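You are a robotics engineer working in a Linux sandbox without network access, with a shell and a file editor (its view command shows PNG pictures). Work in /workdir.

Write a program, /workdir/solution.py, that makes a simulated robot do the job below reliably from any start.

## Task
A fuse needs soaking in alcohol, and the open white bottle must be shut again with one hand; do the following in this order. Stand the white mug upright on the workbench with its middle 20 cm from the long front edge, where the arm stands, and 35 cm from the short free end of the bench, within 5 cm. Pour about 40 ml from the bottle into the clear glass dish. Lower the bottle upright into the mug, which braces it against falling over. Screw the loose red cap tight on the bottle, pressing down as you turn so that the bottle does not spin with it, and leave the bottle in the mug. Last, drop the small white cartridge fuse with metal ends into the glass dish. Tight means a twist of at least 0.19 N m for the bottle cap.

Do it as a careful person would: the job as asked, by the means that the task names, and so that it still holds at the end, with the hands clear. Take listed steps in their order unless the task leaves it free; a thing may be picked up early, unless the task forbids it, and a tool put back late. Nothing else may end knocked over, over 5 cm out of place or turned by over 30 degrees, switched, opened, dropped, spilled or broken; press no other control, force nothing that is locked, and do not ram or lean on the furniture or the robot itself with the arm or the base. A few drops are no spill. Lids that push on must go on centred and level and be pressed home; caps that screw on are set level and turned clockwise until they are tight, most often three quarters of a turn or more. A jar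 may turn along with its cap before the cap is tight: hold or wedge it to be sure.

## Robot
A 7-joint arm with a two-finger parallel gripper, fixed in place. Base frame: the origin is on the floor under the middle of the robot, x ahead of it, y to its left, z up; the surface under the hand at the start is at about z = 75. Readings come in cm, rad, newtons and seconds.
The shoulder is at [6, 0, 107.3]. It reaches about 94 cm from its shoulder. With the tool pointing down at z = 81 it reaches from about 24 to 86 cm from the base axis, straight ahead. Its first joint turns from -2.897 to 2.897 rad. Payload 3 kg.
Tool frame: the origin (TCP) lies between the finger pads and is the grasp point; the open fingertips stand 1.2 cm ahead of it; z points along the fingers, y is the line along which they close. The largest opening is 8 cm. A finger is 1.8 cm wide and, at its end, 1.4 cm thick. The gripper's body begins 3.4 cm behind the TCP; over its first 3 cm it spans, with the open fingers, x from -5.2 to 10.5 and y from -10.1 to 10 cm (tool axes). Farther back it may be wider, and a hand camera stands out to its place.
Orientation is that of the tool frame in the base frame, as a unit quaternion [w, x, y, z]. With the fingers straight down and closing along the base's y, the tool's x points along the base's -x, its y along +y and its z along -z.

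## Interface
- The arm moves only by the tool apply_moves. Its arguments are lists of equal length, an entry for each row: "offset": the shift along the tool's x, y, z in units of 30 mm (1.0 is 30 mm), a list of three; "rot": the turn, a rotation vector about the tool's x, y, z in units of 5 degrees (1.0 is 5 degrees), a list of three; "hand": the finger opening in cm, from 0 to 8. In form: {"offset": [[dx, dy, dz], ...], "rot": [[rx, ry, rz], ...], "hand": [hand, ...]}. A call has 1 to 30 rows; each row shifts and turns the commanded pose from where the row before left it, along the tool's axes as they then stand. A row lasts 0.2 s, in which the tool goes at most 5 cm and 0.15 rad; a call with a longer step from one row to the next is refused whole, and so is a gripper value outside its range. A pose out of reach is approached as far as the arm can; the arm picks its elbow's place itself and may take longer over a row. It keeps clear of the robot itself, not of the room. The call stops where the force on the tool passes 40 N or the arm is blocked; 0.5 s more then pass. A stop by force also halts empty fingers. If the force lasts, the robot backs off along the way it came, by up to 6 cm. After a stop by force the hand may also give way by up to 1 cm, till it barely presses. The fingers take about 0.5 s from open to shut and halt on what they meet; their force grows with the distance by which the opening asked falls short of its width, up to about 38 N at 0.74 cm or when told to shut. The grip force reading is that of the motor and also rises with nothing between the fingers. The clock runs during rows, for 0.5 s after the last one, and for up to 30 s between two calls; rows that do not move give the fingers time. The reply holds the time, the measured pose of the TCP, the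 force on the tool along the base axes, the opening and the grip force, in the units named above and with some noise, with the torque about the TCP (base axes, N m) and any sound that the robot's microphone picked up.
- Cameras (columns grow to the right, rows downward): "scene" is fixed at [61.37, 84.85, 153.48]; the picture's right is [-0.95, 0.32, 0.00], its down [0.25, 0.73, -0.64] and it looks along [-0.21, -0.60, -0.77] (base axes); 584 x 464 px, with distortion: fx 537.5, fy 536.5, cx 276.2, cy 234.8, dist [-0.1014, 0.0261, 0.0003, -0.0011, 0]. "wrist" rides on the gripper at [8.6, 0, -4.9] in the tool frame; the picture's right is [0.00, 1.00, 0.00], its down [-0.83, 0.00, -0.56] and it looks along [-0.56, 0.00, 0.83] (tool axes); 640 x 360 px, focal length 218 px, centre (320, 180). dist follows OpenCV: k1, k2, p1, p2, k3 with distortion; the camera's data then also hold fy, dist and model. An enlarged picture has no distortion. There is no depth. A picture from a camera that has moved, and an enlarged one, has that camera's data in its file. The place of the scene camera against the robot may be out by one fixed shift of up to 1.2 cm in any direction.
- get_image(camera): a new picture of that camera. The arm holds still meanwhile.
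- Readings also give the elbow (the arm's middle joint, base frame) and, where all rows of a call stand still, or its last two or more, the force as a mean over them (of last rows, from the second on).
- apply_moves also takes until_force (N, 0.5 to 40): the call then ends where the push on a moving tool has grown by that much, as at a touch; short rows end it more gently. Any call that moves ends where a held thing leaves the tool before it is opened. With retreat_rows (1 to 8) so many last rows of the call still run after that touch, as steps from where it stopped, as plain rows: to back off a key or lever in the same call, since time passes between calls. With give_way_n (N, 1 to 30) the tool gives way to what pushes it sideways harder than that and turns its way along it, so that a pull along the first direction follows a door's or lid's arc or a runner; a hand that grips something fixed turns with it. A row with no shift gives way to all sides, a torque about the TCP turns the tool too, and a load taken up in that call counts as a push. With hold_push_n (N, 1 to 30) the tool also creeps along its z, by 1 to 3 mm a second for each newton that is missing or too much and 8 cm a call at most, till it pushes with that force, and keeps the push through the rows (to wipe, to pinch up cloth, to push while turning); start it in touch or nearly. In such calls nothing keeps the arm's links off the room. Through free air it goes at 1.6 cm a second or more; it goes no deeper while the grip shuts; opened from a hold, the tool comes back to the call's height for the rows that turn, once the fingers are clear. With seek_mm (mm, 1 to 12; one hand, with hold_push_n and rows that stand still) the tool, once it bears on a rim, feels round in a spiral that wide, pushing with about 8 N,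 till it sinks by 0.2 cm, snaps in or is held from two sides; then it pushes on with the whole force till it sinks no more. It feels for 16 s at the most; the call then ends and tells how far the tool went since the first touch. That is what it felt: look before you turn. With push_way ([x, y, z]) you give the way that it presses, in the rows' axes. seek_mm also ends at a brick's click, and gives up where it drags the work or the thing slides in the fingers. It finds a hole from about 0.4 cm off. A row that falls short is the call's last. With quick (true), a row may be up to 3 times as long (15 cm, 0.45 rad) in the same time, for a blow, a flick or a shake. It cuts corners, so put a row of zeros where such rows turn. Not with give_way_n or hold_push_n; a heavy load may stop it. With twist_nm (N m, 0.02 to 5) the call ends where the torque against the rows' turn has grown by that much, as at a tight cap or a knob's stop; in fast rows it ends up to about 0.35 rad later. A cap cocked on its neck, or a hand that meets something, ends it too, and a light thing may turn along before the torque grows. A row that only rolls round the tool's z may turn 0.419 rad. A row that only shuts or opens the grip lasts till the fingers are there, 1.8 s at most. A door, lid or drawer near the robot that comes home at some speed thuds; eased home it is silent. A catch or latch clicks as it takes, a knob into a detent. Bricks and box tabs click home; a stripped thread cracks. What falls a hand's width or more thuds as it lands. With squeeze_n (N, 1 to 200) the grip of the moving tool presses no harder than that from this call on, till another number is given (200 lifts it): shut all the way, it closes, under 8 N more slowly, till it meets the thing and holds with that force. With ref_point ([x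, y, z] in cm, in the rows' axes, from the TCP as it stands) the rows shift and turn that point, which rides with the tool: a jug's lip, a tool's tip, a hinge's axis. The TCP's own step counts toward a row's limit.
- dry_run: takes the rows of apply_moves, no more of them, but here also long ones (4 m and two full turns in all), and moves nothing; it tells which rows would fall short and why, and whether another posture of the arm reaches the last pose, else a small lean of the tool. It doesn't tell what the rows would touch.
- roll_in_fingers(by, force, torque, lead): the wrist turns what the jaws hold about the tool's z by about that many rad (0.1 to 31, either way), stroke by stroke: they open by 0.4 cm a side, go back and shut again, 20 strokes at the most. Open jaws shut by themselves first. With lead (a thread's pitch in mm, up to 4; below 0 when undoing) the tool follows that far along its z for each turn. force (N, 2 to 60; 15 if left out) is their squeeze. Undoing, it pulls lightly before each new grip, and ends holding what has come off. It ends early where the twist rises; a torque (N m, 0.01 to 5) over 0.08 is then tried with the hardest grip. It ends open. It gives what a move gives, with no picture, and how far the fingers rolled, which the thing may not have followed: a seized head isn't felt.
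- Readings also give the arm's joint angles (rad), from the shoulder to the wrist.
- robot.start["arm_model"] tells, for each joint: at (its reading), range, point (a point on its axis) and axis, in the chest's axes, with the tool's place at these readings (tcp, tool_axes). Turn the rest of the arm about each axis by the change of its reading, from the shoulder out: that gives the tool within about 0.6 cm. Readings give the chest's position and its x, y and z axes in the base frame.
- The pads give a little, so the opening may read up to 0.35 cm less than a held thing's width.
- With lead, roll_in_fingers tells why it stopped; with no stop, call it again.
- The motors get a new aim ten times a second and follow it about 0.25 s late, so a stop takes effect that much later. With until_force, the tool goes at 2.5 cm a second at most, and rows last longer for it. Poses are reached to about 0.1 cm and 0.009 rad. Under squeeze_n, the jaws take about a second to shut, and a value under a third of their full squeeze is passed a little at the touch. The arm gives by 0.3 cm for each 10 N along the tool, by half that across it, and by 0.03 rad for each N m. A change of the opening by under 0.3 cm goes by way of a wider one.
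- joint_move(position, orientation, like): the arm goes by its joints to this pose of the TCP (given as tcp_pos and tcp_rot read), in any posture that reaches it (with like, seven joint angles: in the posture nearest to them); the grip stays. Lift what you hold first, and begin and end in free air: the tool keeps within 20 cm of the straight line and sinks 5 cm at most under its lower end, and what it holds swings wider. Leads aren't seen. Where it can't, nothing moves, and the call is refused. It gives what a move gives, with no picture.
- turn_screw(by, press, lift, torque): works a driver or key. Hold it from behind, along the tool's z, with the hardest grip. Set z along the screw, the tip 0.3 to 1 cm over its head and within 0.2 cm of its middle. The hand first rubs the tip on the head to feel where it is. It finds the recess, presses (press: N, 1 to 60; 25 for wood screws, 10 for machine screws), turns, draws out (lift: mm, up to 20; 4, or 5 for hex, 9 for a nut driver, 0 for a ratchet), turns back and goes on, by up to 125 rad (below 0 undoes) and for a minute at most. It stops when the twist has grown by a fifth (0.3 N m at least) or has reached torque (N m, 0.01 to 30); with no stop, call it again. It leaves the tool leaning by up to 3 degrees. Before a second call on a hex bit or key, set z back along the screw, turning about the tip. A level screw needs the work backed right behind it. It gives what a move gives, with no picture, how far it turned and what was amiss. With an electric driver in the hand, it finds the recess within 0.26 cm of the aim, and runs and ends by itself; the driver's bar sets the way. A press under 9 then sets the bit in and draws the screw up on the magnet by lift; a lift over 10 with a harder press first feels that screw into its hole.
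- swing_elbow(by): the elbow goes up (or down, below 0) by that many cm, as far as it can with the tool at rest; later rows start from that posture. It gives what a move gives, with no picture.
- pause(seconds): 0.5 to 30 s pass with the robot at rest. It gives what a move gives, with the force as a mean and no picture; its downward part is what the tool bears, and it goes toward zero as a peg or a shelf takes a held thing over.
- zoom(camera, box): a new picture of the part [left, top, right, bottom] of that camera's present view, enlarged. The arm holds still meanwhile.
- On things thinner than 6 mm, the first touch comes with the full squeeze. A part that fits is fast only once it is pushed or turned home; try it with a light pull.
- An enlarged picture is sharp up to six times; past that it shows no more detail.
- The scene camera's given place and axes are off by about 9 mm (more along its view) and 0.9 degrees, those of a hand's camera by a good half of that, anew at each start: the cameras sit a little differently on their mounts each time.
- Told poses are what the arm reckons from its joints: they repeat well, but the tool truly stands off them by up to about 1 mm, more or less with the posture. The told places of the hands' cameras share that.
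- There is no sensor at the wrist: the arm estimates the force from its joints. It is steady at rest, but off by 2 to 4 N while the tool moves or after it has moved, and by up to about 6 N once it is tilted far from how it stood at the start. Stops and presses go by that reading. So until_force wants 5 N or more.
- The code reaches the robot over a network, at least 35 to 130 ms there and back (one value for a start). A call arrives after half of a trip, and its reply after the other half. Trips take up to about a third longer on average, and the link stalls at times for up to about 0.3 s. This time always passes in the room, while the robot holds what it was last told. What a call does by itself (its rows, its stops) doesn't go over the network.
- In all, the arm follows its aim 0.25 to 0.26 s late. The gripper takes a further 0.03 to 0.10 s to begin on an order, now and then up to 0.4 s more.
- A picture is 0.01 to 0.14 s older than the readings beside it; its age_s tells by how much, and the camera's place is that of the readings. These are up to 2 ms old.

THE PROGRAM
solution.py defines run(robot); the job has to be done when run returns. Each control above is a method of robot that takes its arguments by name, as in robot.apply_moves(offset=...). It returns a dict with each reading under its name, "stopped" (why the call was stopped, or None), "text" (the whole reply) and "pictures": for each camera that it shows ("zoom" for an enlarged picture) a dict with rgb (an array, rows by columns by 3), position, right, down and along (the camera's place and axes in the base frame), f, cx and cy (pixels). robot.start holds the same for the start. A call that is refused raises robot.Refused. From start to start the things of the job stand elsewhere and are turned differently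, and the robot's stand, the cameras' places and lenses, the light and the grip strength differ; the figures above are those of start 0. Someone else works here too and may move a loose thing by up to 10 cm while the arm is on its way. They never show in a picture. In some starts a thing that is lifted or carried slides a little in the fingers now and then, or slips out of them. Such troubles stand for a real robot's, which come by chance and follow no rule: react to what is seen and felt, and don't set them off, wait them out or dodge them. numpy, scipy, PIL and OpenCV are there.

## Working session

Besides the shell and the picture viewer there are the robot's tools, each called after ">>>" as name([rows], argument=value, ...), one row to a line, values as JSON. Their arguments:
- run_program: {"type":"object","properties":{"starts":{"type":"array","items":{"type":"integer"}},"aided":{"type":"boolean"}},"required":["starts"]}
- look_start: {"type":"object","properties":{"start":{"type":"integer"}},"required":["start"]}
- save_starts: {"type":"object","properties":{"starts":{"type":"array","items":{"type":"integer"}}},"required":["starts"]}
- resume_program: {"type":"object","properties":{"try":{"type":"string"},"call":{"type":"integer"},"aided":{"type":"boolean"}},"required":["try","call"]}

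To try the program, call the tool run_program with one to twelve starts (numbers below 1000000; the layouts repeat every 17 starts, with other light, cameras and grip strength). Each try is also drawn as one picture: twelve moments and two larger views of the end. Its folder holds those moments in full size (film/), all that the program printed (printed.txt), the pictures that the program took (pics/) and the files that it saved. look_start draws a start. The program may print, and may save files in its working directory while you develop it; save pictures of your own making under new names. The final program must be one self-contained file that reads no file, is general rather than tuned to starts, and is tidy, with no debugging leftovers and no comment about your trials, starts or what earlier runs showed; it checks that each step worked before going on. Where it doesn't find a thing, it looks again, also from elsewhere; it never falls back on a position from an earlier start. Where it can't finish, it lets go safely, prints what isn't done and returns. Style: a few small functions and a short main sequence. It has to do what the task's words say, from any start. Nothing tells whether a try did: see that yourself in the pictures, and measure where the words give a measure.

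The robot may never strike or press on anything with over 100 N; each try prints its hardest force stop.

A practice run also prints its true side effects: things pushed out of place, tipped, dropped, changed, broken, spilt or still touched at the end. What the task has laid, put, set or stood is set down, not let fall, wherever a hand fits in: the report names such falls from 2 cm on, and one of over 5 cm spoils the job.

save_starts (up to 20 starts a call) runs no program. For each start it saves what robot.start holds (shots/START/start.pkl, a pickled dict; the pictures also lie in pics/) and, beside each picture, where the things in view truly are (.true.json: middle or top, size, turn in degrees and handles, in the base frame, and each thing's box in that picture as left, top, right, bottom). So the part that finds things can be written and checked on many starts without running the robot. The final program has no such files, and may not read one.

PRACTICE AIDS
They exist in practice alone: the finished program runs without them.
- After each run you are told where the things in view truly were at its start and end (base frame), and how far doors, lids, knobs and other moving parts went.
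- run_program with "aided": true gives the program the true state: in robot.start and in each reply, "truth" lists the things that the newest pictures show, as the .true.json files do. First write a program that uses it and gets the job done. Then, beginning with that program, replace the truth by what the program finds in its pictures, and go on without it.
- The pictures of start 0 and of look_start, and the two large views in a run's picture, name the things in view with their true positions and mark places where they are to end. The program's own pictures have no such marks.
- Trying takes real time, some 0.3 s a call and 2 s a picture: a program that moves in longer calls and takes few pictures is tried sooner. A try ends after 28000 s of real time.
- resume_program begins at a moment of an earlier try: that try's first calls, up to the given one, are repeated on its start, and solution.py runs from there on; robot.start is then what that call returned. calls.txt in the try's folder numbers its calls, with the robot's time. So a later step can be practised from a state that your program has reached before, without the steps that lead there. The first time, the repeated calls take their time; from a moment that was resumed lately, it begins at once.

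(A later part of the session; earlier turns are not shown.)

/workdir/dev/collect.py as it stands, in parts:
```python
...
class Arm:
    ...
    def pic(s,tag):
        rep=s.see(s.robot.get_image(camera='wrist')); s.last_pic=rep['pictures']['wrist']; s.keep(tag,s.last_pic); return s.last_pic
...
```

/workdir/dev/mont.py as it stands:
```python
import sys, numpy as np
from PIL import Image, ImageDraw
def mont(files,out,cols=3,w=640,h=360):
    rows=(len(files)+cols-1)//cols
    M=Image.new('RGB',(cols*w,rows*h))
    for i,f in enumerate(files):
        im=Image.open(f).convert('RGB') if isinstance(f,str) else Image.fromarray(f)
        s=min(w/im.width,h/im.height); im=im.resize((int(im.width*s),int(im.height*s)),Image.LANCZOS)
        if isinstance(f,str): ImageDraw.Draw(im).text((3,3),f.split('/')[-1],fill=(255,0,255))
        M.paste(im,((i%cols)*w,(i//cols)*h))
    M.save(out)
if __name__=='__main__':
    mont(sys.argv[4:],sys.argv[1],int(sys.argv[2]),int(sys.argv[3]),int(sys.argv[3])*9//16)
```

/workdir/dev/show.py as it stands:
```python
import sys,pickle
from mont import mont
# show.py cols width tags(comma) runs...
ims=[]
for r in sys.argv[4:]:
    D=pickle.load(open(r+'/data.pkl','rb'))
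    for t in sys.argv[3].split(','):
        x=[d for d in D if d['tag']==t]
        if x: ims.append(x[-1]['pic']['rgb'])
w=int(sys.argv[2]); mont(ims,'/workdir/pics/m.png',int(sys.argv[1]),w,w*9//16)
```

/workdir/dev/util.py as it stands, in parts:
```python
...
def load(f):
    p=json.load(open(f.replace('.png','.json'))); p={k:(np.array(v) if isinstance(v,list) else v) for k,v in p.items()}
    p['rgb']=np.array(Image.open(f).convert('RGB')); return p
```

```bash
cd /workdir; cat > dev/slide.py <<'E'
import pickle,glob,numpy as np
np.set_printoptions(precision=2,suppress=True)
N={'mug':'mug','neck':'alcohol bottle','side':'alcohol bottle','cap':'bottle cap','fuse':'cartridge fuse'}
for r in sorted(glob.glob('runs/01[03]_*')):
    D=pickle.load(open(r+'/data.pkl','rb')); print(r)
    out=[]
    for d in D:
        t=d['tag']; n=None
        if t in('held_mug','held_mug2'): n='mug'
        elif t in('held_neck','held_neck2','side_grip','side_lift','tilt55','tilt85','level85'): n='alcohol bottle'
        elif t in('held_cap','cap_over'): n='bottle cap'
        elif t in('held_fuse','fuse_over'): n='cartridge fuse'
        if n and n in d['T']:
            T=d['T'][n]; q=d['R'].T@(np.array(T['centre'])-d['p'])
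            out.append('%s %.1f %.1f %.1f t%d'%(t.replace('held_',''),*q,T['tilt']))
    print('  '+' | '.join(out))
    T=D[-1]['T']; print('  end',{k[:5]:T[k]['centre'] for k in ('mug','alcohol bottle','glass dish','bottle cap','cartridge fuse') if k in T})
E
python3 dev/slide.py
```

```text
runs/010_start12
  mug 0.8 2.0 3.2 t2 | mug2 0.9 2.1 3.2 t2 | neck -0.1 0.0 5.6 t0 | neck2 -0.2 -0.0 5.6 t0 | side_grip -0.1 -0.0 0.3 t0 | side_lift -0.1 -0.0 0.3 t1 | tilt55 -0.1 -0.0 0.4 t54 | tilt85 -0.2 -0.0 0.3 t85 | level85 -0.1 -0.0 0.3 t1 | neck -0.0 0.1 5.6 t0 | neck2 -0.1 0.2 5.6 t0 | cap -0.0 -0.0 0.7 t0 | cap_over 0.0 -0.0 0.7 t0 | fuse -0.0 0.0 0.9 t90 | fuse_over 0.1 0.0 1.0 t90
  end {'mug': [31.0, 69.5, 79.7], 'alcoh': [29.9, 70.9, 81.6], 'glass': [63.7, 41.1, 76.6], 'bottl': [29.9, 70.9, 87.1], 'cartr': [63.1, 40.6, 75.7]}
runs/010_start2
  mug -0.0 -5.4 3.2 t2 | mug2 -0.1 -5.4 3.3 t1 | side_grip -0.1 0.0 0.5 t0 | side_lift -0.1 0.0 0.4 t0 | tilt55 -0.0 0.0 0.5 t55 | tilt85 -0.1 0.0 0.5 t85 | level85 -0.1 0.1 0.5 t0 | neck -0.0 -0.0 5.6 t0 | neck2 -0.1 0.1 5.6 t0 | cap -0.1 -0.0 0.7 t0 | cap_over -0.0 -0.0 0.7 t0 | fuse -5.2 5.4 5.7 t90 | fuse_over -29.5 17.7 8.6 t90
  end {'mug': [68.6, 25.4, 79.7], 'alcoh': [68.1, 27.1, 81.6], 'glass': [69.3, -12.2, 76.6], 'bottl': [68.1, 27.1, 87.1], 'cartr': [51.5, 17.2, 75.3]}
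runs/013_start1
  mug -1.4 4.5 3.1 t2 | mug2 -1.4 4.6 3.1 t1 | side_grip -0.2 0.1 0.3 t0 | side_lift -0.2 0.0 0.3 t1 | tilt55 -0.1 0.1 0.3 t55 | tilt85 -0.1 0.0 0.3 t86 | level85 -0.2 0.1 0.4 t0 | neck 0.4 -0.1 15.7 t0 | neck2 3.6 -26.9 15.6 t0 | cap -0.0 0.1 0.7 t0 | cap_over -0.1 0.0 0.7 t1 | fuse -0.1 0.0 0.9 t90 | fuse_over 0.0 0.1 1.0 t90
  end {'mug': [29.0, 61.8, 79.7], 'alcoh': [50.7, 42.2, 80.9], 'glass': [39.8, 37.4, 76.6], 'bottl': [50.7, 42.2, 86.4], 'cartr': [39.8, 37.2, 75.7]}
runs/013_start13
  mug -1.2 5.0 3.2 t2 | mug2 -1.2 5.0 3.3 t1 | side_grip -0.0 0.0 0.4 t0 | side_lift -0.0 0.1 0.4 t0 | tilt55 -0.1 0.0 0.4 t55 | tilt85 -0.1 0.1 0.4 t85 | level85 -0.1 0.0 0.3 t0 | neck 0.0 -0.0 5.6 t0 | neck2 -0.0 0.0 5.7 t0 | cap -0.0 -0.0 0.7 t1 | cap_over -0.1 -0.1 0.6 t1 | fuse 0.0 0.0 1.0 t90 | fuse_over 0.0 0.1 0.9 t90
  end {'mug': [32.2, 72.6, 79.7], 'alcoh': [32.9, 70.6, 81.6], 'glass': [58.0, 43.9, 76.6], 'bottl': [32.9, 70.6, 87.1], 'cartr': [58.6, 44.4, 75.7]}
runs/013_start14
  mug 1.0 -5.1 3.1 t2 | mug2 1.0 -5.2 3.2 t1 | side_grip -0.1 0.1 0.3 t0 | side_lift -0.2 0.1 0.3 t1 | tilt55 0.1 0.0 0.4 t54 | tilt85 0.0 0.0 0.4 t85 | level85 -0.1 -0.0 0.3 t1 | neck -0.0 -0.0 5.7 t0 | neck2 -0.0 -0.0 5.8 t0 | cap -0.1 -0.0 0.7 t0 | cap_over -0.0 0.0 0.6 t0 | fuse 0.0 0.1 1.0 t90 | fuse_over 0.0 0.1 1.0 t90
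  end {'mug': [29.5, 58.7, 79.7], 'alcoh': [29.0, 60.4, 81.6], 'glass': [59.8, 31.8, 76.6], 'bottl': [29.0, 60.4, 87.1], 'cartr': [59.6, 31.8, 75.7]}
runs/013_start3
  mug 0.3 -5.4 3.2 t2 | mug2 0.3 -5.3 3.2 t1 | side_grip -0.1 0.0 0.4 t0 | side_lift -0.1 -0.0 0.4 t0 | tilt55 -0.1 0.0 0.3 t55 | tilt85 -0.0 -0.0 0.4 t85 | level85 -0.1 -0.0 0.4 t0 | neck -0.0 0.1 5.7 t0 | neck2 0.0 0.0 5.6 t1 | cap -0.1 -0.0 0.7 t1 | cap_over -0.1 0.0 0.7 t1 | fuse 0.0 -0.0 0.9 t90 | fuse_over -0.0 0.0 0.9 t90
  end {'mug': [30.1, 59.2, 79.7], 'alcoh': [28.9, 60.4, 81.6], 'glass': [54.0, 34.9, 76.6], 'bottl': [28.9, 60.4, 87.1], 'cartr': [54.4, 35.0, 75.7]}
runs/013_start4
  mug -0.2 -5.4 3.2 t2 | mug2 -0.2 -5.3 3.2 t1 | neck 0.1 0.0 5.6 t0 | neck2 0.2 -0.0 5.6 t0 | side_grip -0.1 -0.1 0.4 t0 | side_lift -0.1 -0.0 0.5 t0 | tilt55 -0.1 0.0 0.4 t55 | tilt85 -0.1 0.0 0.5 t85 | level85 -0.1 -0.1 0.4 t0 | neck -0.0 0.0 5.6 t0 | neck2 -0.0 -0.0 5.6 t0 | cap -0.1 -0.0 0.6 t0 | cap_over 0.1 0.0 1.1 t0 | fuse 0.0 -0.1 0.9 t89 | fuse_over 0.1 0.0 1.0 t89
  end {'mug': [30.4, 59.1, 79.7], 'alcoh': [29.0, 60.2, 81.6], 'glass': [47.7, 19.8, 76.6], 'bottl': [29.0, 60.2, 87.1], 'cartr': [47.7, 20.0, 75.7]}
runs/013_start5
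  mug -1.4 4.6 3.2 t2 | mug2 -1.3 4.6 3.2 t3 | side_grip -0.2 0.0 0.5 t0 | side_lift -0.2 -0.0 0.5 t0 | tilt55 -0.2 0.0 0.5 t55 | tilt85 -0.7 -0.0 1.3 t79 | level85 -0.8 -0.0 1.2 t6 | neck 0.0 -0.0 5.6 t0 | neck2 0.0 0.0 5.6 t0 | cap -0.0 -0.1 0.7 t1 | cap_over -0.0 -0.0 0.7 t1 | fuse -0.0 0.1 0.9 t90 | fuse_over -0.1 0.1 0.9 t90
  end {'mug': [28.8, 68.9, 79.7], 'alcoh': [28.8, 66.9, 81.6], 'glass': [45.3, 48.0, 76.6], 'bottl': [28.8, 66.9, 87.1], 'cartr': [45.4, 48.0, 75.7]}
runs/013_start6
  mug -0.3 5.3 3.2 t2 | mug2 -0.2 5.4 3.1 t2 | neck -0.1 -0.0 5.6 t1 | neck2 -0.0 -0.0 5.6 t0 | side_grip -0.1 -0.1 0.4 t0 | side_lift -0.1 -0.1 0.4 t0 | tilt55 -0.1 -0.1 0.4 t55 | tilt85 -0.2 0.0 0.3 t85 | level85 -0.2 -0.1 0.4 t0 | neck 0.0 0.0 5.7 t0 | neck2 -0.0 0.0 5.7 t0 | cap 0.0 0.0 0.6 t1 | cap_over 0.1 0.0 0.6 t1 | fuse -0.0 -0.1 0.9 t91 | fuse_over 0.1 0.0 0.9 t91
  end {'mug': [68.1, 28.9, 79.7], 'alcoh': [68.1, 26.9, 81.6], 'glass': [70.3, -7.8, 76.6], 'bottl': [68.1, 26.9, 87.1], 'cartr': [70.8, -7.8, 75.7]}
runs/013_start7
  mug 1.3 -4.8 3.2 t2 | mug2 1.3 -4.8 3.4 t1 | neck 0.1 -0.1 5.6 t0 | neck2 0.1 0.1 5.6 t0 | side_grip -0.1 -0.0 0.4 t0 | side_lift -0.1 -0.0 0.4 t0 | tilt55 -0.1 0.1 0.4 t55 | tilt85 -0.2 -0.0 0.5 t85 | level85 -0.3 0.0 0.7 t0 | neck 0.1 0.0 5.6 t0 | neck2 0.1 0.1 5.6 t0 | cap -0.1 -0.0 0.6 t1 | cap_over -0.2 0.0 0.7 t1 | fuse -0.0 -0.0 0.9 t90 | fuse_over 0.0 0.1 1.0 t90
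  end {'mug': [25.6, 62.0, 79.7], 'alcoh': [25.2, 63.9, 81.6], 'glass': [49.0, 39.5, 76.6], 'bottl': [25.2, 63.9, 87.1], 'cartr': [48.9, 39.4, 75.7]}
runs/013_start8
  mug 1.7 -4.3 3.2 t2 | mug2 1.7 -4.3 3.1 t2 | side_grip -0.1 0.0 0.4 t0 | side_lift -0.1 0.0 0.4 t0 | tilt55 -0.1 -0.0 0.4 t55 | tilt85 -0.1 -0.0 0.4 t85 | level85 -0.1 0.0 0.5 t0 | neck -0.0 -0.0 5.6 t1 | neck2 -0.0 0.0 5.6 t0 | cap -0.0 0.0 0.7 t0 | cap_over 0.0 0.0 0.7 t0 | fuse -0.0 -0.1 0.9 t90 | fuse_over 0.0 -0.0 1.0 t90
  end {'mug': [28.2, 65.8, 79.7], 'alcoh': [29.0, 67.3, 81.6], 'glass': [55.7, 43.4, 76.6], 'bottl': [29.0, 67.3, 87.1], 'cartr': [55.7, 43.4, 75.7]}
runs/013_start9
  mug 1.2 4.9 3.1 t2 | mug2 1.4 4.9 3.2 t1 | side_grip -0.1 -0.1 0.5 t0 | side_lift -0.1 0.0 0.5 t0 | tilt55 -0.2 0.0 0.5 t55 | tilt85 -0.1 0.0 0.4 t85 | level85 -0.0 0.0 0.5 t0 | neck -0.0 -0.0 5.6 t1 | neck2 -0.0 -0.0 5.6 t0 | cap -0.1 0.0 0.7 t0 | cap_over -0.1 -0.1 0.7 t0 | fuse 0.0 -0.0 0.9 t90 | fuse_over 0.1 -0.0 0.9 t90
  end {'mug': [34.9, 61.6, 79.7], 'alcoh': [36.2, 60.1, 81.6], 'glass': [46.7, 37.9, 76.6], 'bottl': [36.2, 60.1, 87.1], 'cartr': [46.0, 37.3, 75.7]}
```

```bash
cd /workdir
cat > dev/sw.py <<'E'
import sys,pickle
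from mont import mont
ims=[]
for r in sys.argv[2:]:
    D=pickle.load(open(r+'/data.pkl','rb')); ims+=[d['pic']['rgb'] for d in D if d['tag']==sys.argv[1]]
mont(ims,'/workdir/pics/m.png',3,640,360)
E
python3 dev/sw.py sweep runs/013_start1 runs/013_start6 runs/013_start13
```

```text
(no output)
```

View /workdir/pics/m.png

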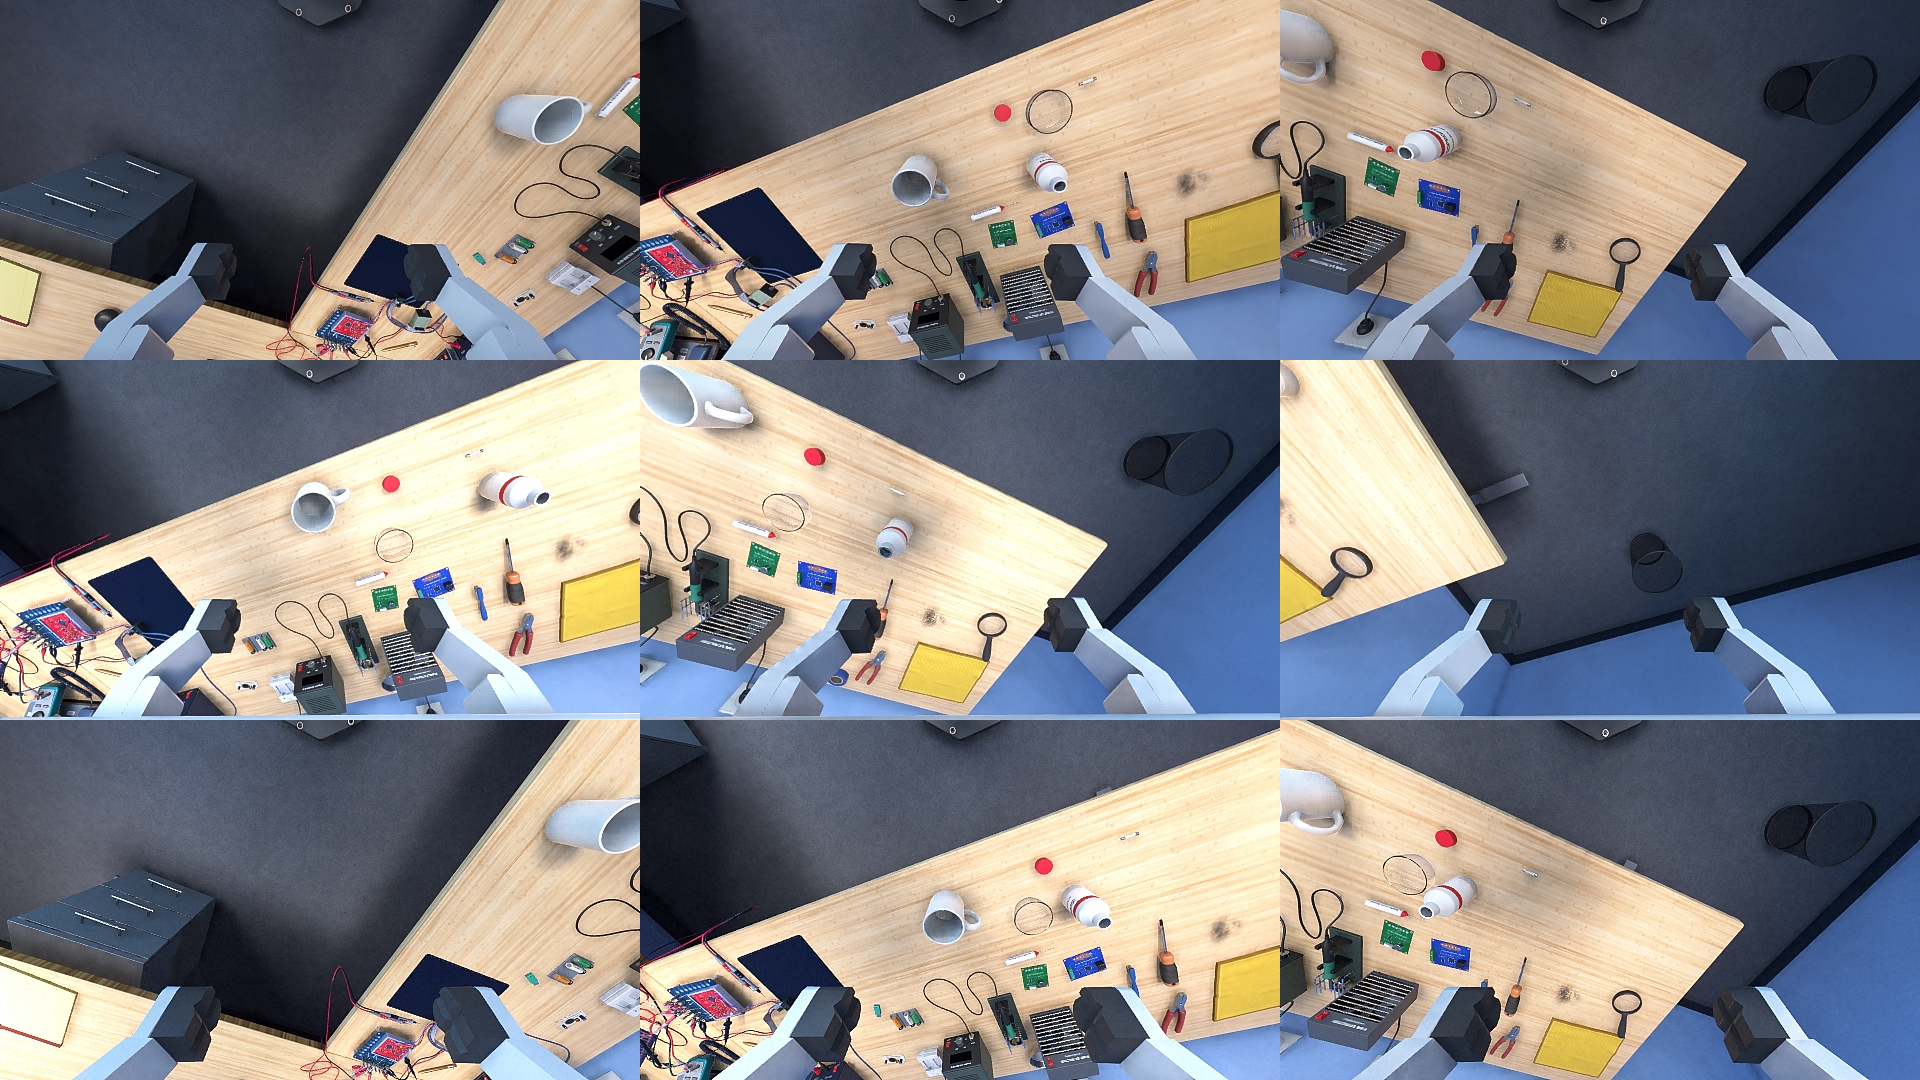

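View /workdir/start0/pics/000_scene.png

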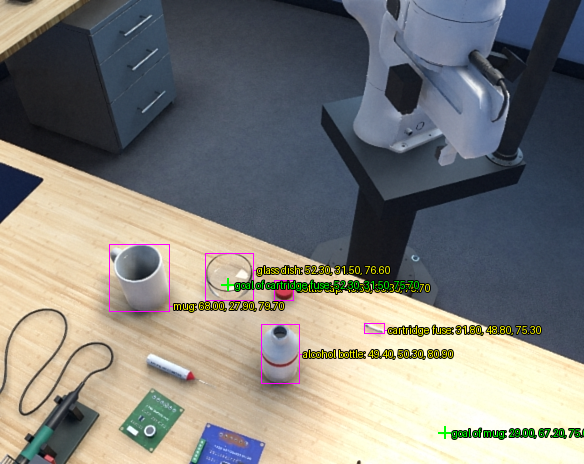

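```bash
cd /workdir; python3 dev/show.py 3 640 hover_mug,near0.3_mug,near1.0_mug,held_mug,held_mug2,placed_mug,side_grip,level0,tilt77,hover_bottle,held_neck,held_neck2 runs/013_start5; cp pics/m.png pics/m1.png; python3 dev/show.py 3 640 placed_bottle,hover_cap,near1.0_cap,held_cap,cap_over,cap_on,capped,hover_fuse,near1.0_fuse,held_fuse,fuse_over,fuse_in runs/013_start5
```

```text
(no output)
```

View /workdir/pics/m1.png

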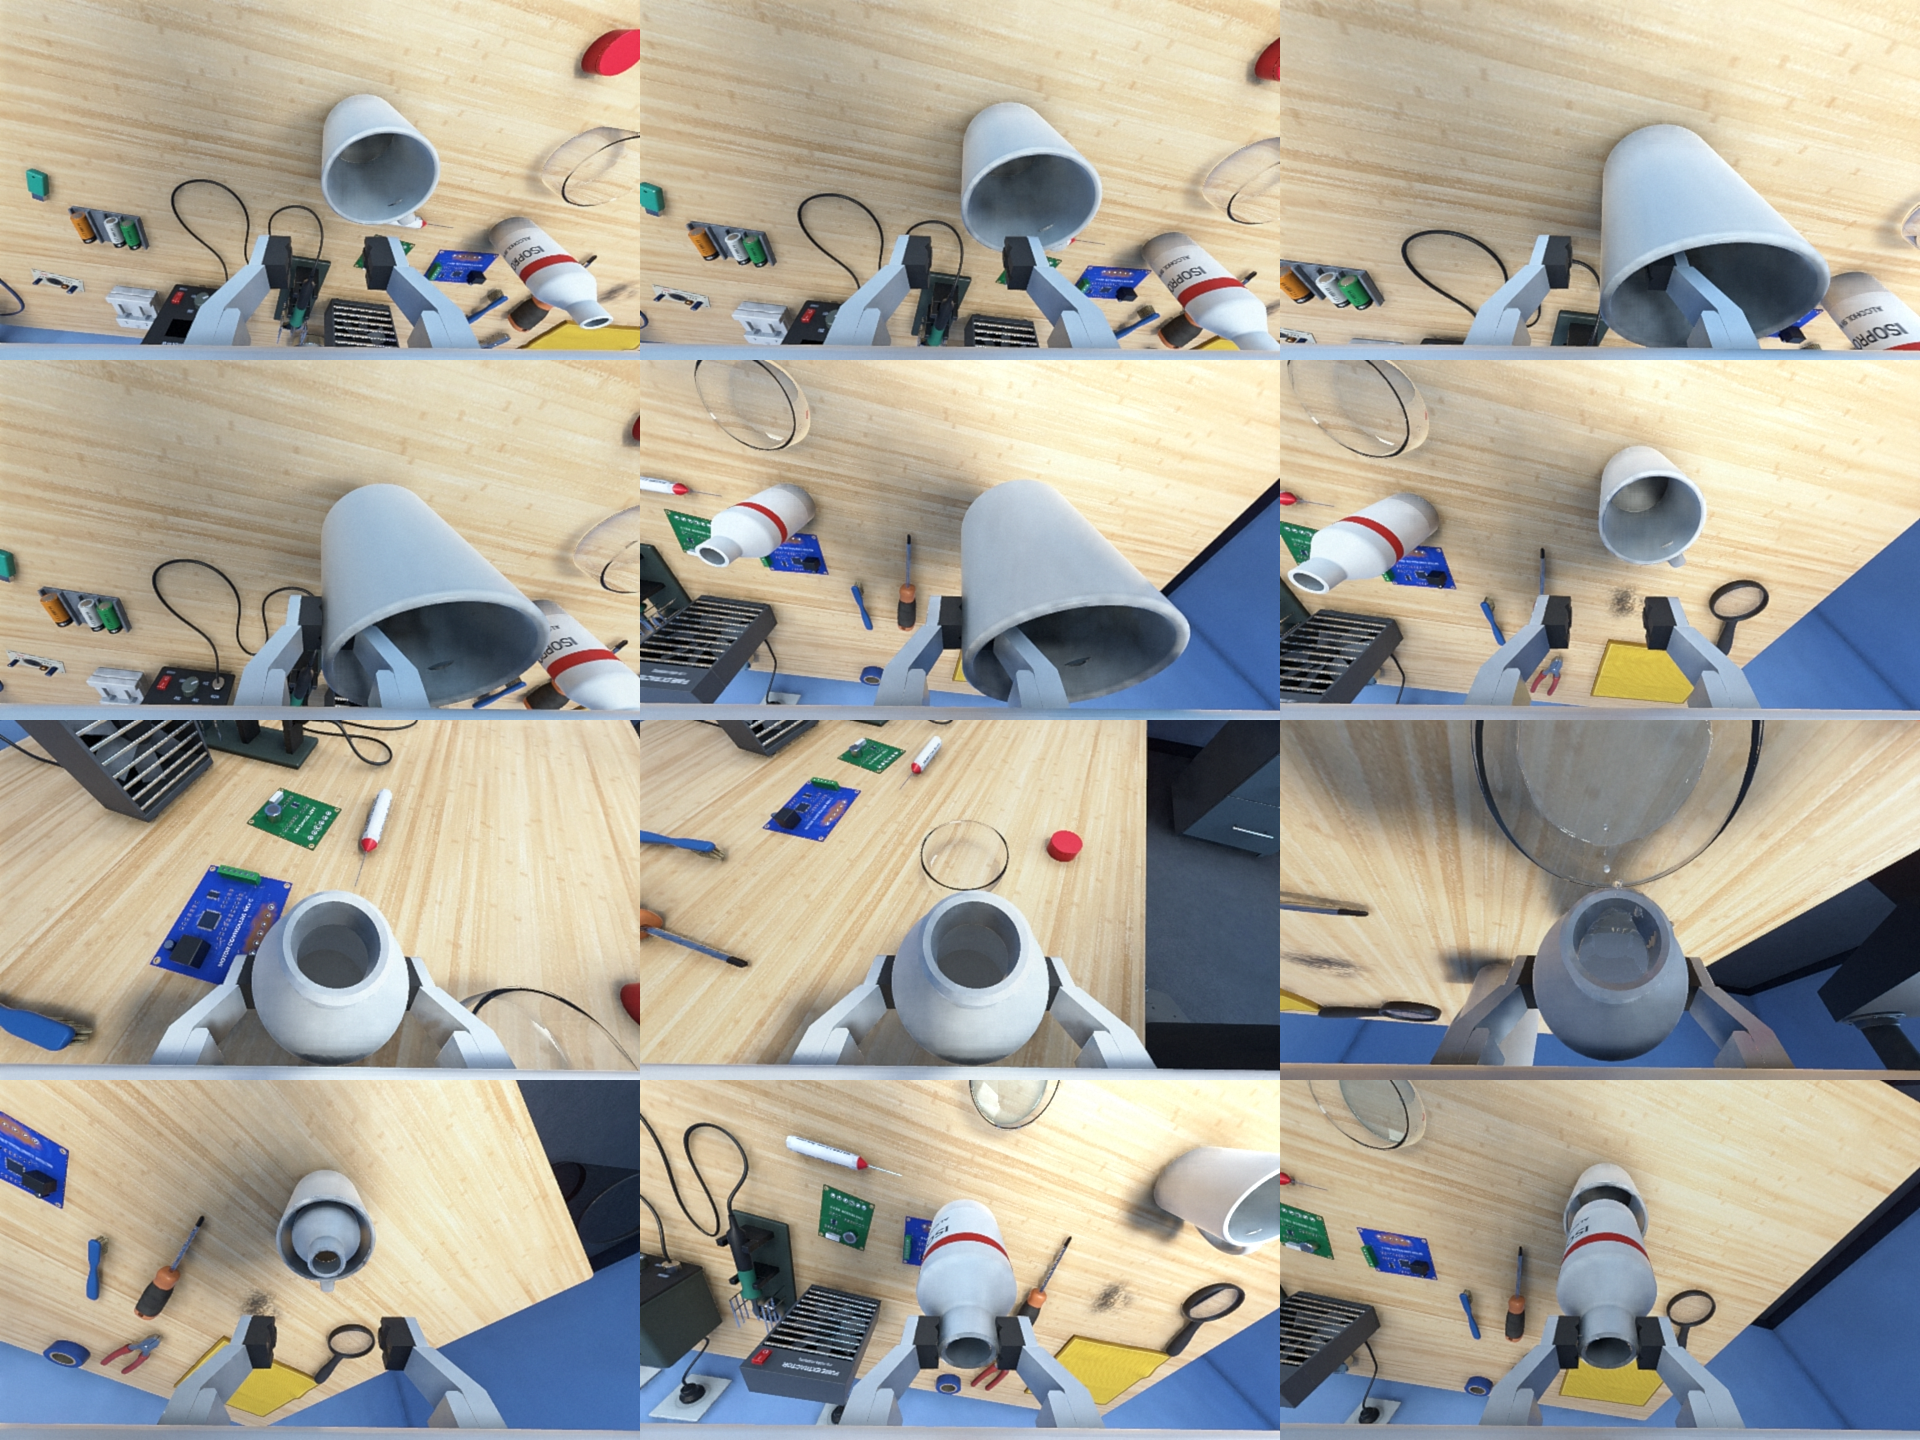

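View /workdir/pics/m.png

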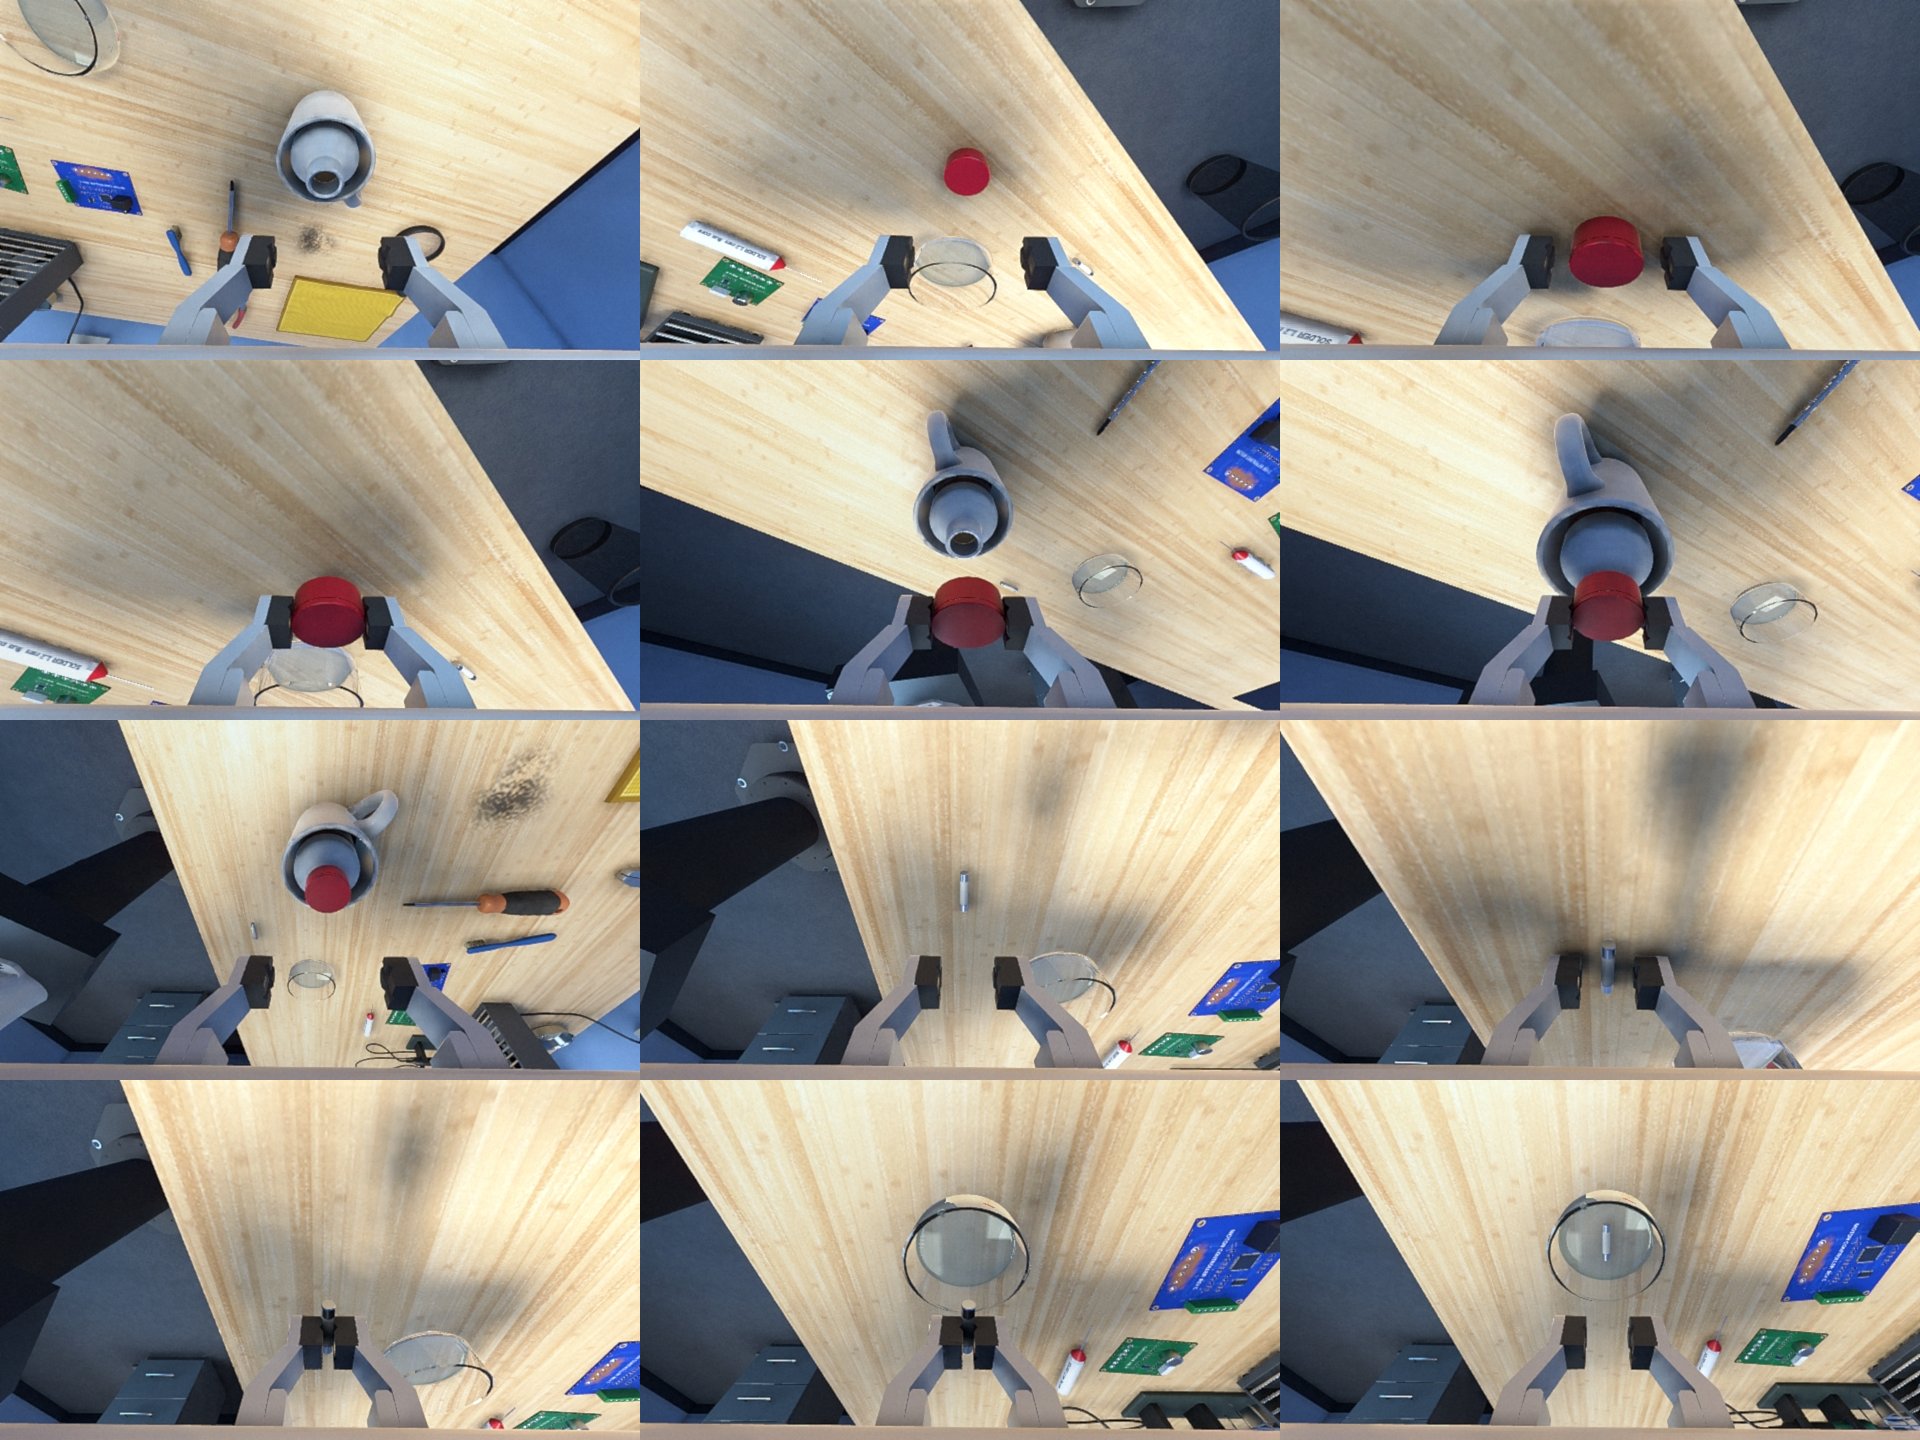

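```bash
cd /workdir; cat > dev/data.py <<'E'
import pickle,glob,numpy as np
np.set_printoptions(precision=2,suppress=True,linewidth=200)
NAMES={'mug':'mug','bottle':'alcohol bottle','dish':'glass dish','cap':'bottle cap','fuse':'cartridge fuse'}
def runs(pat='01[03]_*'):
    return {r.split('start')[1]:pickle.load(open(r+'/data.pkl','rb')) for r in sorted(glob.glob('/workdir/runs/'+pat))}
def true(d,n):
    t=d['T'].get(NAMES[n])
    if t is None: return None
    p=np.array(t['centre'],float)
    if n=='mug': p[:2]-=1.9*np.array([np.cos(np.radians(t['yaw'])),np.sin(np.radians(t['yaw']))])
    return p
E
cat > dev/cal.py <<'E'
from data import *
import cv2,itertools,time
from scipy.spatial.transform import Rotation as Rot
from scipy.optimize import least_squares
TABLE=75.
def ground(pic,uv,m):
    A=np.array([pic['right'],pic['down'],pic['along']]).T
    o=pic['position']+A@m[:3]; A=A@Rot.from_rotvec(m[3:6]/50).as_matrix()
    f=pic['f']*(1+m[6]/100) if len(m)>6 else pic['f']
    off=m[7] if len(m)>7 else -.5
    d=np.c_[(uv-[pic['cx']+off,pic['cy']+off])/f,np.ones(len(uv))]@A.T
    return (o+d*((TABLE-o[2])/d[:,2:]))[:,:2]
def calib(pics,n=6):
    sift=cv2.SIFT_create(contrastThreshold=.012,enable_precise_upscale=True); F=[]
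    for p in pics:
        g=cv2.cvtColor(p['rgb'],cv2.COLOR_RGB2GRAY); r=p['rgb'].astype(float)
        wood=((r[...,0]>1.08*r[...,2])&(g>100)).astype(np.uint8); wood[230:]=0
        k,d=sift.detectAndCompute(g,cv2.dilate(wood,np.ones((5,5))))
        F.append((p,np.array([x.pt for x in k]),d))
    M=[]
    for (a,ua,da),(b,ub,db) in itertools.combinations(F,2):
        if da is None or db is None: continue
        m=np.array([(x.queryIdx,x.trainIdx) for x in cv2.BFMatcher(crossCheck=True).match(da,db)])
        ua,ub=ua[m[:,0]],ub[m[:,1]]; ok=np.linalg.norm(ground(a,ua,np.zeros(6))-ground(b,ub,np.zeros(6)),axis=1)<2.5
        if ok.any(): M.append((a,ua[ok],b,ub[ok]))
    res=lambda m:np.concatenate([(ground(a,ua,m)-ground(b,ub,m)).ravel() for a,ua,b,ub in M]+[m*.05])
    m=np.zeros(n)
    for s in (.5,.15,.06): r=least_squares(res,m,loss='cauchy',f_scale=s); m=r.x
    return m,len(r.fun)//2,np.median(abs(r.fun))
if __name__=='__main__':
  out={}
  for s,D in runs().items():
    P=lambda *t:[d['pic'] for d in D if d['tag'] in t]
    if s=='12':
        z=P('sweepz_mug')[0]; w=P('sweep')[-1]; print({k:v for k,v in z.items() if k!='rgb'},{k:v for k,v in w.items() if k!='rgb'})
    print(s,*calib(P('start','sweep')))
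    allp=P('start','sweep','hover_mug','placed_mug','hover_bottle','placed_bottle','hover_cap','hover_fuse','capped','fuse_in','level0','cap_over','side_placed')
    r=calib(allp); print('  all',*r); out[s]=r[0]
    print('  all+f',*calib(allp,7))
  pickle.dump(out,open('/workdir/dev/mounts.pkl','wb'))
E
cd dev; time python3 cal.py
```

```text
{'position': array([ 15.89,  43.54, 121.37]), 'right': array([-0.94,  0.34, -0.  ]), 'down': array([0.31, 0.86, 0.41]), 'along': array([ 0.14,  0.39, -0.91]), 'f': 1057.9, 'cx': 1551.5, 'cy': 575.6, 'age_s': 0.043} {'position': array([ 15.84,  43.53, 121.4 ]), 'right': array([-0.94,  0.34, -0.  ]), 'down': array([0.31, 0.86, 0.41]), 'along': array([ 0.14,  0.39, -0.91]), 'f': 218.2, 'cx': 320.0, 'cy': 180.0, 'age_s': 0.036}
12 [ 0.04  0.03 -0.88  0.25  0.72 -0.1 ] 288 0.10947853245740546
  all [ 0.02  0.14 -0.81  0.39  0.85 -0.23] 5207 0.07882087703393204
  all+f [ 0.02  0.14 -0.78  0.39  0.85 -0.23 -0.12] 5207 0.07824326940894366
2 [-0.52 -0.24  0.01 -0.13  0.06  0.05] 398 0.0748124403990893
  all [-0.56 -0.46  0.06 -0.18  0.06  0.06] 3312 0.07377467936302207
  all+f [-0.56 -0.46  0.07 -0.18  0.06  0.06 -0.01] 3312 0.0735469259953021
1 [-0.17  0.33 -0.14  0.11 -0.1  -0.02] 411 0.049944668948974424
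  all [-0.04  0.3  -0.18 -0.01 -0.02 -0.17] 4945 0.06782934007130592
  all+f [-0.04  0.3  -0.15 -0.02 -0.03 -0.17 -0.13] 4945 0.06759284883108307
13 [-0.23  0.19  1.94 -0.4  -0.5   0.2 ] 64 0.13283497556176727
  all [-0.16  0.04  2.01 -0.62 -0.51  0.12] 2549 0.09159604724485249
  all+f [-0.17  0.04  2.03 -0.61 -0.5   0.13 -0.12] 2549 0.09072313227613193
14 [-0.39 -0.19  0.6   0.11  0.17  0.09] 306 0.08967424693902615
  all [-0.43 -0.12  0.58 -0.    0.14  0.09] 3387 0.10058470095391625
  all+f [-0.43 -0.13  0.63 -0.01  0.14  0.09 -0.19] 3387 0.09943254007399815
3 [ 0.43  0.4   0.85  0.28 -0.25 -0.25] 298 0.12870106669466352
  all [ 0.39  0.31  0.85  0.22 -0.23 -0.23] 2923 0.12475116422154642
  all+f [ 0.39  0.31  0.84  0.22 -0.23 -0.23  0.01] 2923 0.12448564962534192
4 [ 0.69  0.63 -0.21  0.3  -0.35  0.63] 584 0.08333673361186378
  all [ 0.59  0.65 -0.28  0.27 -0.24  0.59] 6872 0.08477689250111542
  all+f [ 0.59  0.66 -0.32  0.28 -0.24  0.59  0.15] 6872 0.08381745859568213
5 [-0.15  0.73 -0.68  0.27 -0.14 -0.64] 319 0.08671474877015983
  all [-0.38  0.67 -0.63  0.31 -0.18 -0.44] 5688 0.09271148821489916
  all+f [-0.38  0.67 -0.68  0.32 -0.18 -0.44  0.18] 5688 0.09225991570529857
6 [-0.08  0.39 -0.5  -0.55 -0.05  0.38] 119 0.05615610519474501
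  all [-0.05  0.38 -0.51 -0.5  -0.06  0.39] 4138 0.05478189858973792
  all+f [-0.05  0.38 -0.48 -0.49 -0.05  0.4  -0.13] 4138 0.054853828847123864
7 [-0.11  0.23  0.09  0.39 -0.1  -0.23] 502 0.06114273293454087
  all [-0.1   0.21  0.04  0.29 -0.13 -0.23] 6780 0.06508404822014313
  all+f [-0.1   0.21  0.03  0.29 -0.13 -0.23  0.04] 6780 0.064959291906586
8 [ 0.38 -0.24 -0.38  0.01  0.09 -0.38] 237 0.13535058904328778
  all [ 0.36 -0.24 -0.37  0.01  0.1  -0.39] 5555 0.10021507336087154
  all+f [ 0.36 -0.24 -0.38  0.01  0.1  -0.39  0.03] 5555 0.10023084961099471
9 [-0.6   0.11  0.12  0.03 -0.05 -0.27] 350 0.057494449196589414
  all [-0.48  0.12  0.08 -0.01  0.   -0.38] 3956 0.0836717627632737
  all+f [-0.48  0.12  0.05 -0.01  0.   -0.38  0.11] 3956 0.0828369172034158
real	2m4.164s
user	3m44.631s
sys	0m4.556s
```

```bash
cd /workdir/dev; python3 - <<'E'
import pickle,glob,numpy as np
D=pickle.load(open('../runs/013_start3/data.pkl','rb'))
for d in D[:5]: print(d['tag'],{k:(v.tolist() if hasattr(v,'tolist') else v) for k,v in d['pic'].items() if k!='rgb'}, d['p'])
for s in sorted(glob.glob('../shots/*/start.pkl')):
    S=pickle.load(open(s,'rb')); w=S['pictures']['wrist']; print(s.split('/')[2],w['f'],w['cx'],w['cy'],'dist' in w,w['rgb'].shape,S['tcp_pos'],S['tcp_rot'],end=' | ')
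E
nproc
```

```text
start {'position': [38.78, 7.43, 118.79], 'right': [0.002, 1.0, -0.0008], 'down': [0.8272, -0.0013, 0.5619], 'along': [0.5619, -0.0018, -0.8272], 'f': 218.2, 'cx': 320.0, 'cy': 180.0, 'age_s': 0.041} [ 47.36   7.44 113.85]
sweep {'position': [43.62, -15.94, 121.35], 'right': [0.3444, 0.9389, -0.0001], 'down': [0.8573, -0.3145, 0.4078], 'along': [0.3829, -0.1405, -0.9131], 'f': 218.2, 'cx': 320.0, 'cy': 180.0, 'age_s': 0.024} [ 50.71 -18.53 114.99]
sweep {'position': [42.03, 19.61, 121.33], 'right': [-0.421, 0.9071, -0.0032], 'down': [0.8257, 0.3847, 0.4128], 'along': [0.3755, 0.1711, -0.9109], 'f': 218.2, 'cx': 320.0, 'cy': 180.0, 'age_s': 0.024} [ 48.92  22.89 115.01]
sweep {'position': [15.86, 43.6, 121.37], 'right': [-0.9391, 0.3438, 0.0001], 'down': [0.3137, 0.8563, 0.4102], 'along': [0.1409, 0.3853, -0.912], 'f': 218.2, 'cx': 320.0, 'cy': 180.0, 'age_s': 0.047} [ 18.33  50.72 115.09]
sweepz_mug {'position': [15.9, 43.6, 121.34], 'right': [-0.9388, 0.3446, 0.001], 'down': [0.3148, 0.8562, 0.4097], 'along': [0.1403, 0.385, -0.9122], 'f': 886.1, 'cx': 1299.5, 'cy': 731.0, 'age_s': 0.044} [ 18.33  50.72 115.09]
0 218.2 320.0 180.0 False (360, 640, 3) [30.17, 45.84, 116.03] [0.0, 0.0, 1.0, 0.0] | 1 218.2 320.0 180.0 False (360, 640, 3) [42.41, 6.6, 105.99] [0.001, -0.001, 1.0, 0.0] | 10 218.2 320.0 180.0 False (360, 640, 3) [18.72, 39.44, 106.93] [-0.001, 0.001, 1.0, 0.001] | 11 218.2 320.0 180.0 False (360, 640, 3) [25.84, 41.06, 115.12] [0.0, 0.0, 1.0, 0.0] | 12 218.2 320.0 180.0 False (360, 640, 3) [38.59, 14.0, 112.04] [0.0, 0.0, 1.0, 0.0] | 13 218.2 320.0 180.0 False (360, 640, 3) [8.68, 54.29, 109.51] [0.0, -0.001, 1.0, 0.0] | 14 218.2 320.0 180.0 False (360, 640, 3) [48.29, -3.27, 111.77] [0.0, -0.001, 1.0, 0.0] | 15 218.2 320.0 180.0 False (360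, 640, 3) [46.91, 9.3, 106.95] [0.0, 0.0, 1.0, 0.0] | 16 218.2 320.0 180.0 False (360, 640, 3) [25.26, 49.95, 115.79] [0.0, 0.0, 1.0, 0.0] | 2 218.2 320.0 180.0 False (360, 640, 3) [55.68, -5.33, 114.5] [0.0, 0.0, 1.0, 0.0] | 3 218.2 320.0 180.0 False (360, 640, 3) [47.36, 7.44, 113.85] [0.0, 0.0, 1.0, 0.0] | 4 218.2 320.0 180.0 False (360, 640, 3) [37.71, 19.15, 114.69] [-0.001, 0.0, 1.0, 0.0] | 5 218.2 320.0 180.0 False (360, 640, 3) [42.27, -2.7, 106.17] [0.0, 0.0, 1.0, 0.0] | 6 218.2 320.0 180.0 False (360, 640, 3) [36.57, 31.86, 111.18] [0.0, -0.001, 1.0, 0.0] | 7 218.2 320.0 180.0 False (360, 640, 3) [39.03, 12.69, 108.63] [0.0, 0.0, 1.0, 0.0] | 8 218.2 320.0 180.0 False (360, 640, 3) [12.55, 49.75, 111.79] [0.0, -0.001, 1.0, 0.0] | 9 218.2 320.0 180.0 False (360, 640, 3) [43.41, -1.96, 114.67] [0.0, 0.0, 1.0, 0.0] | 2
```

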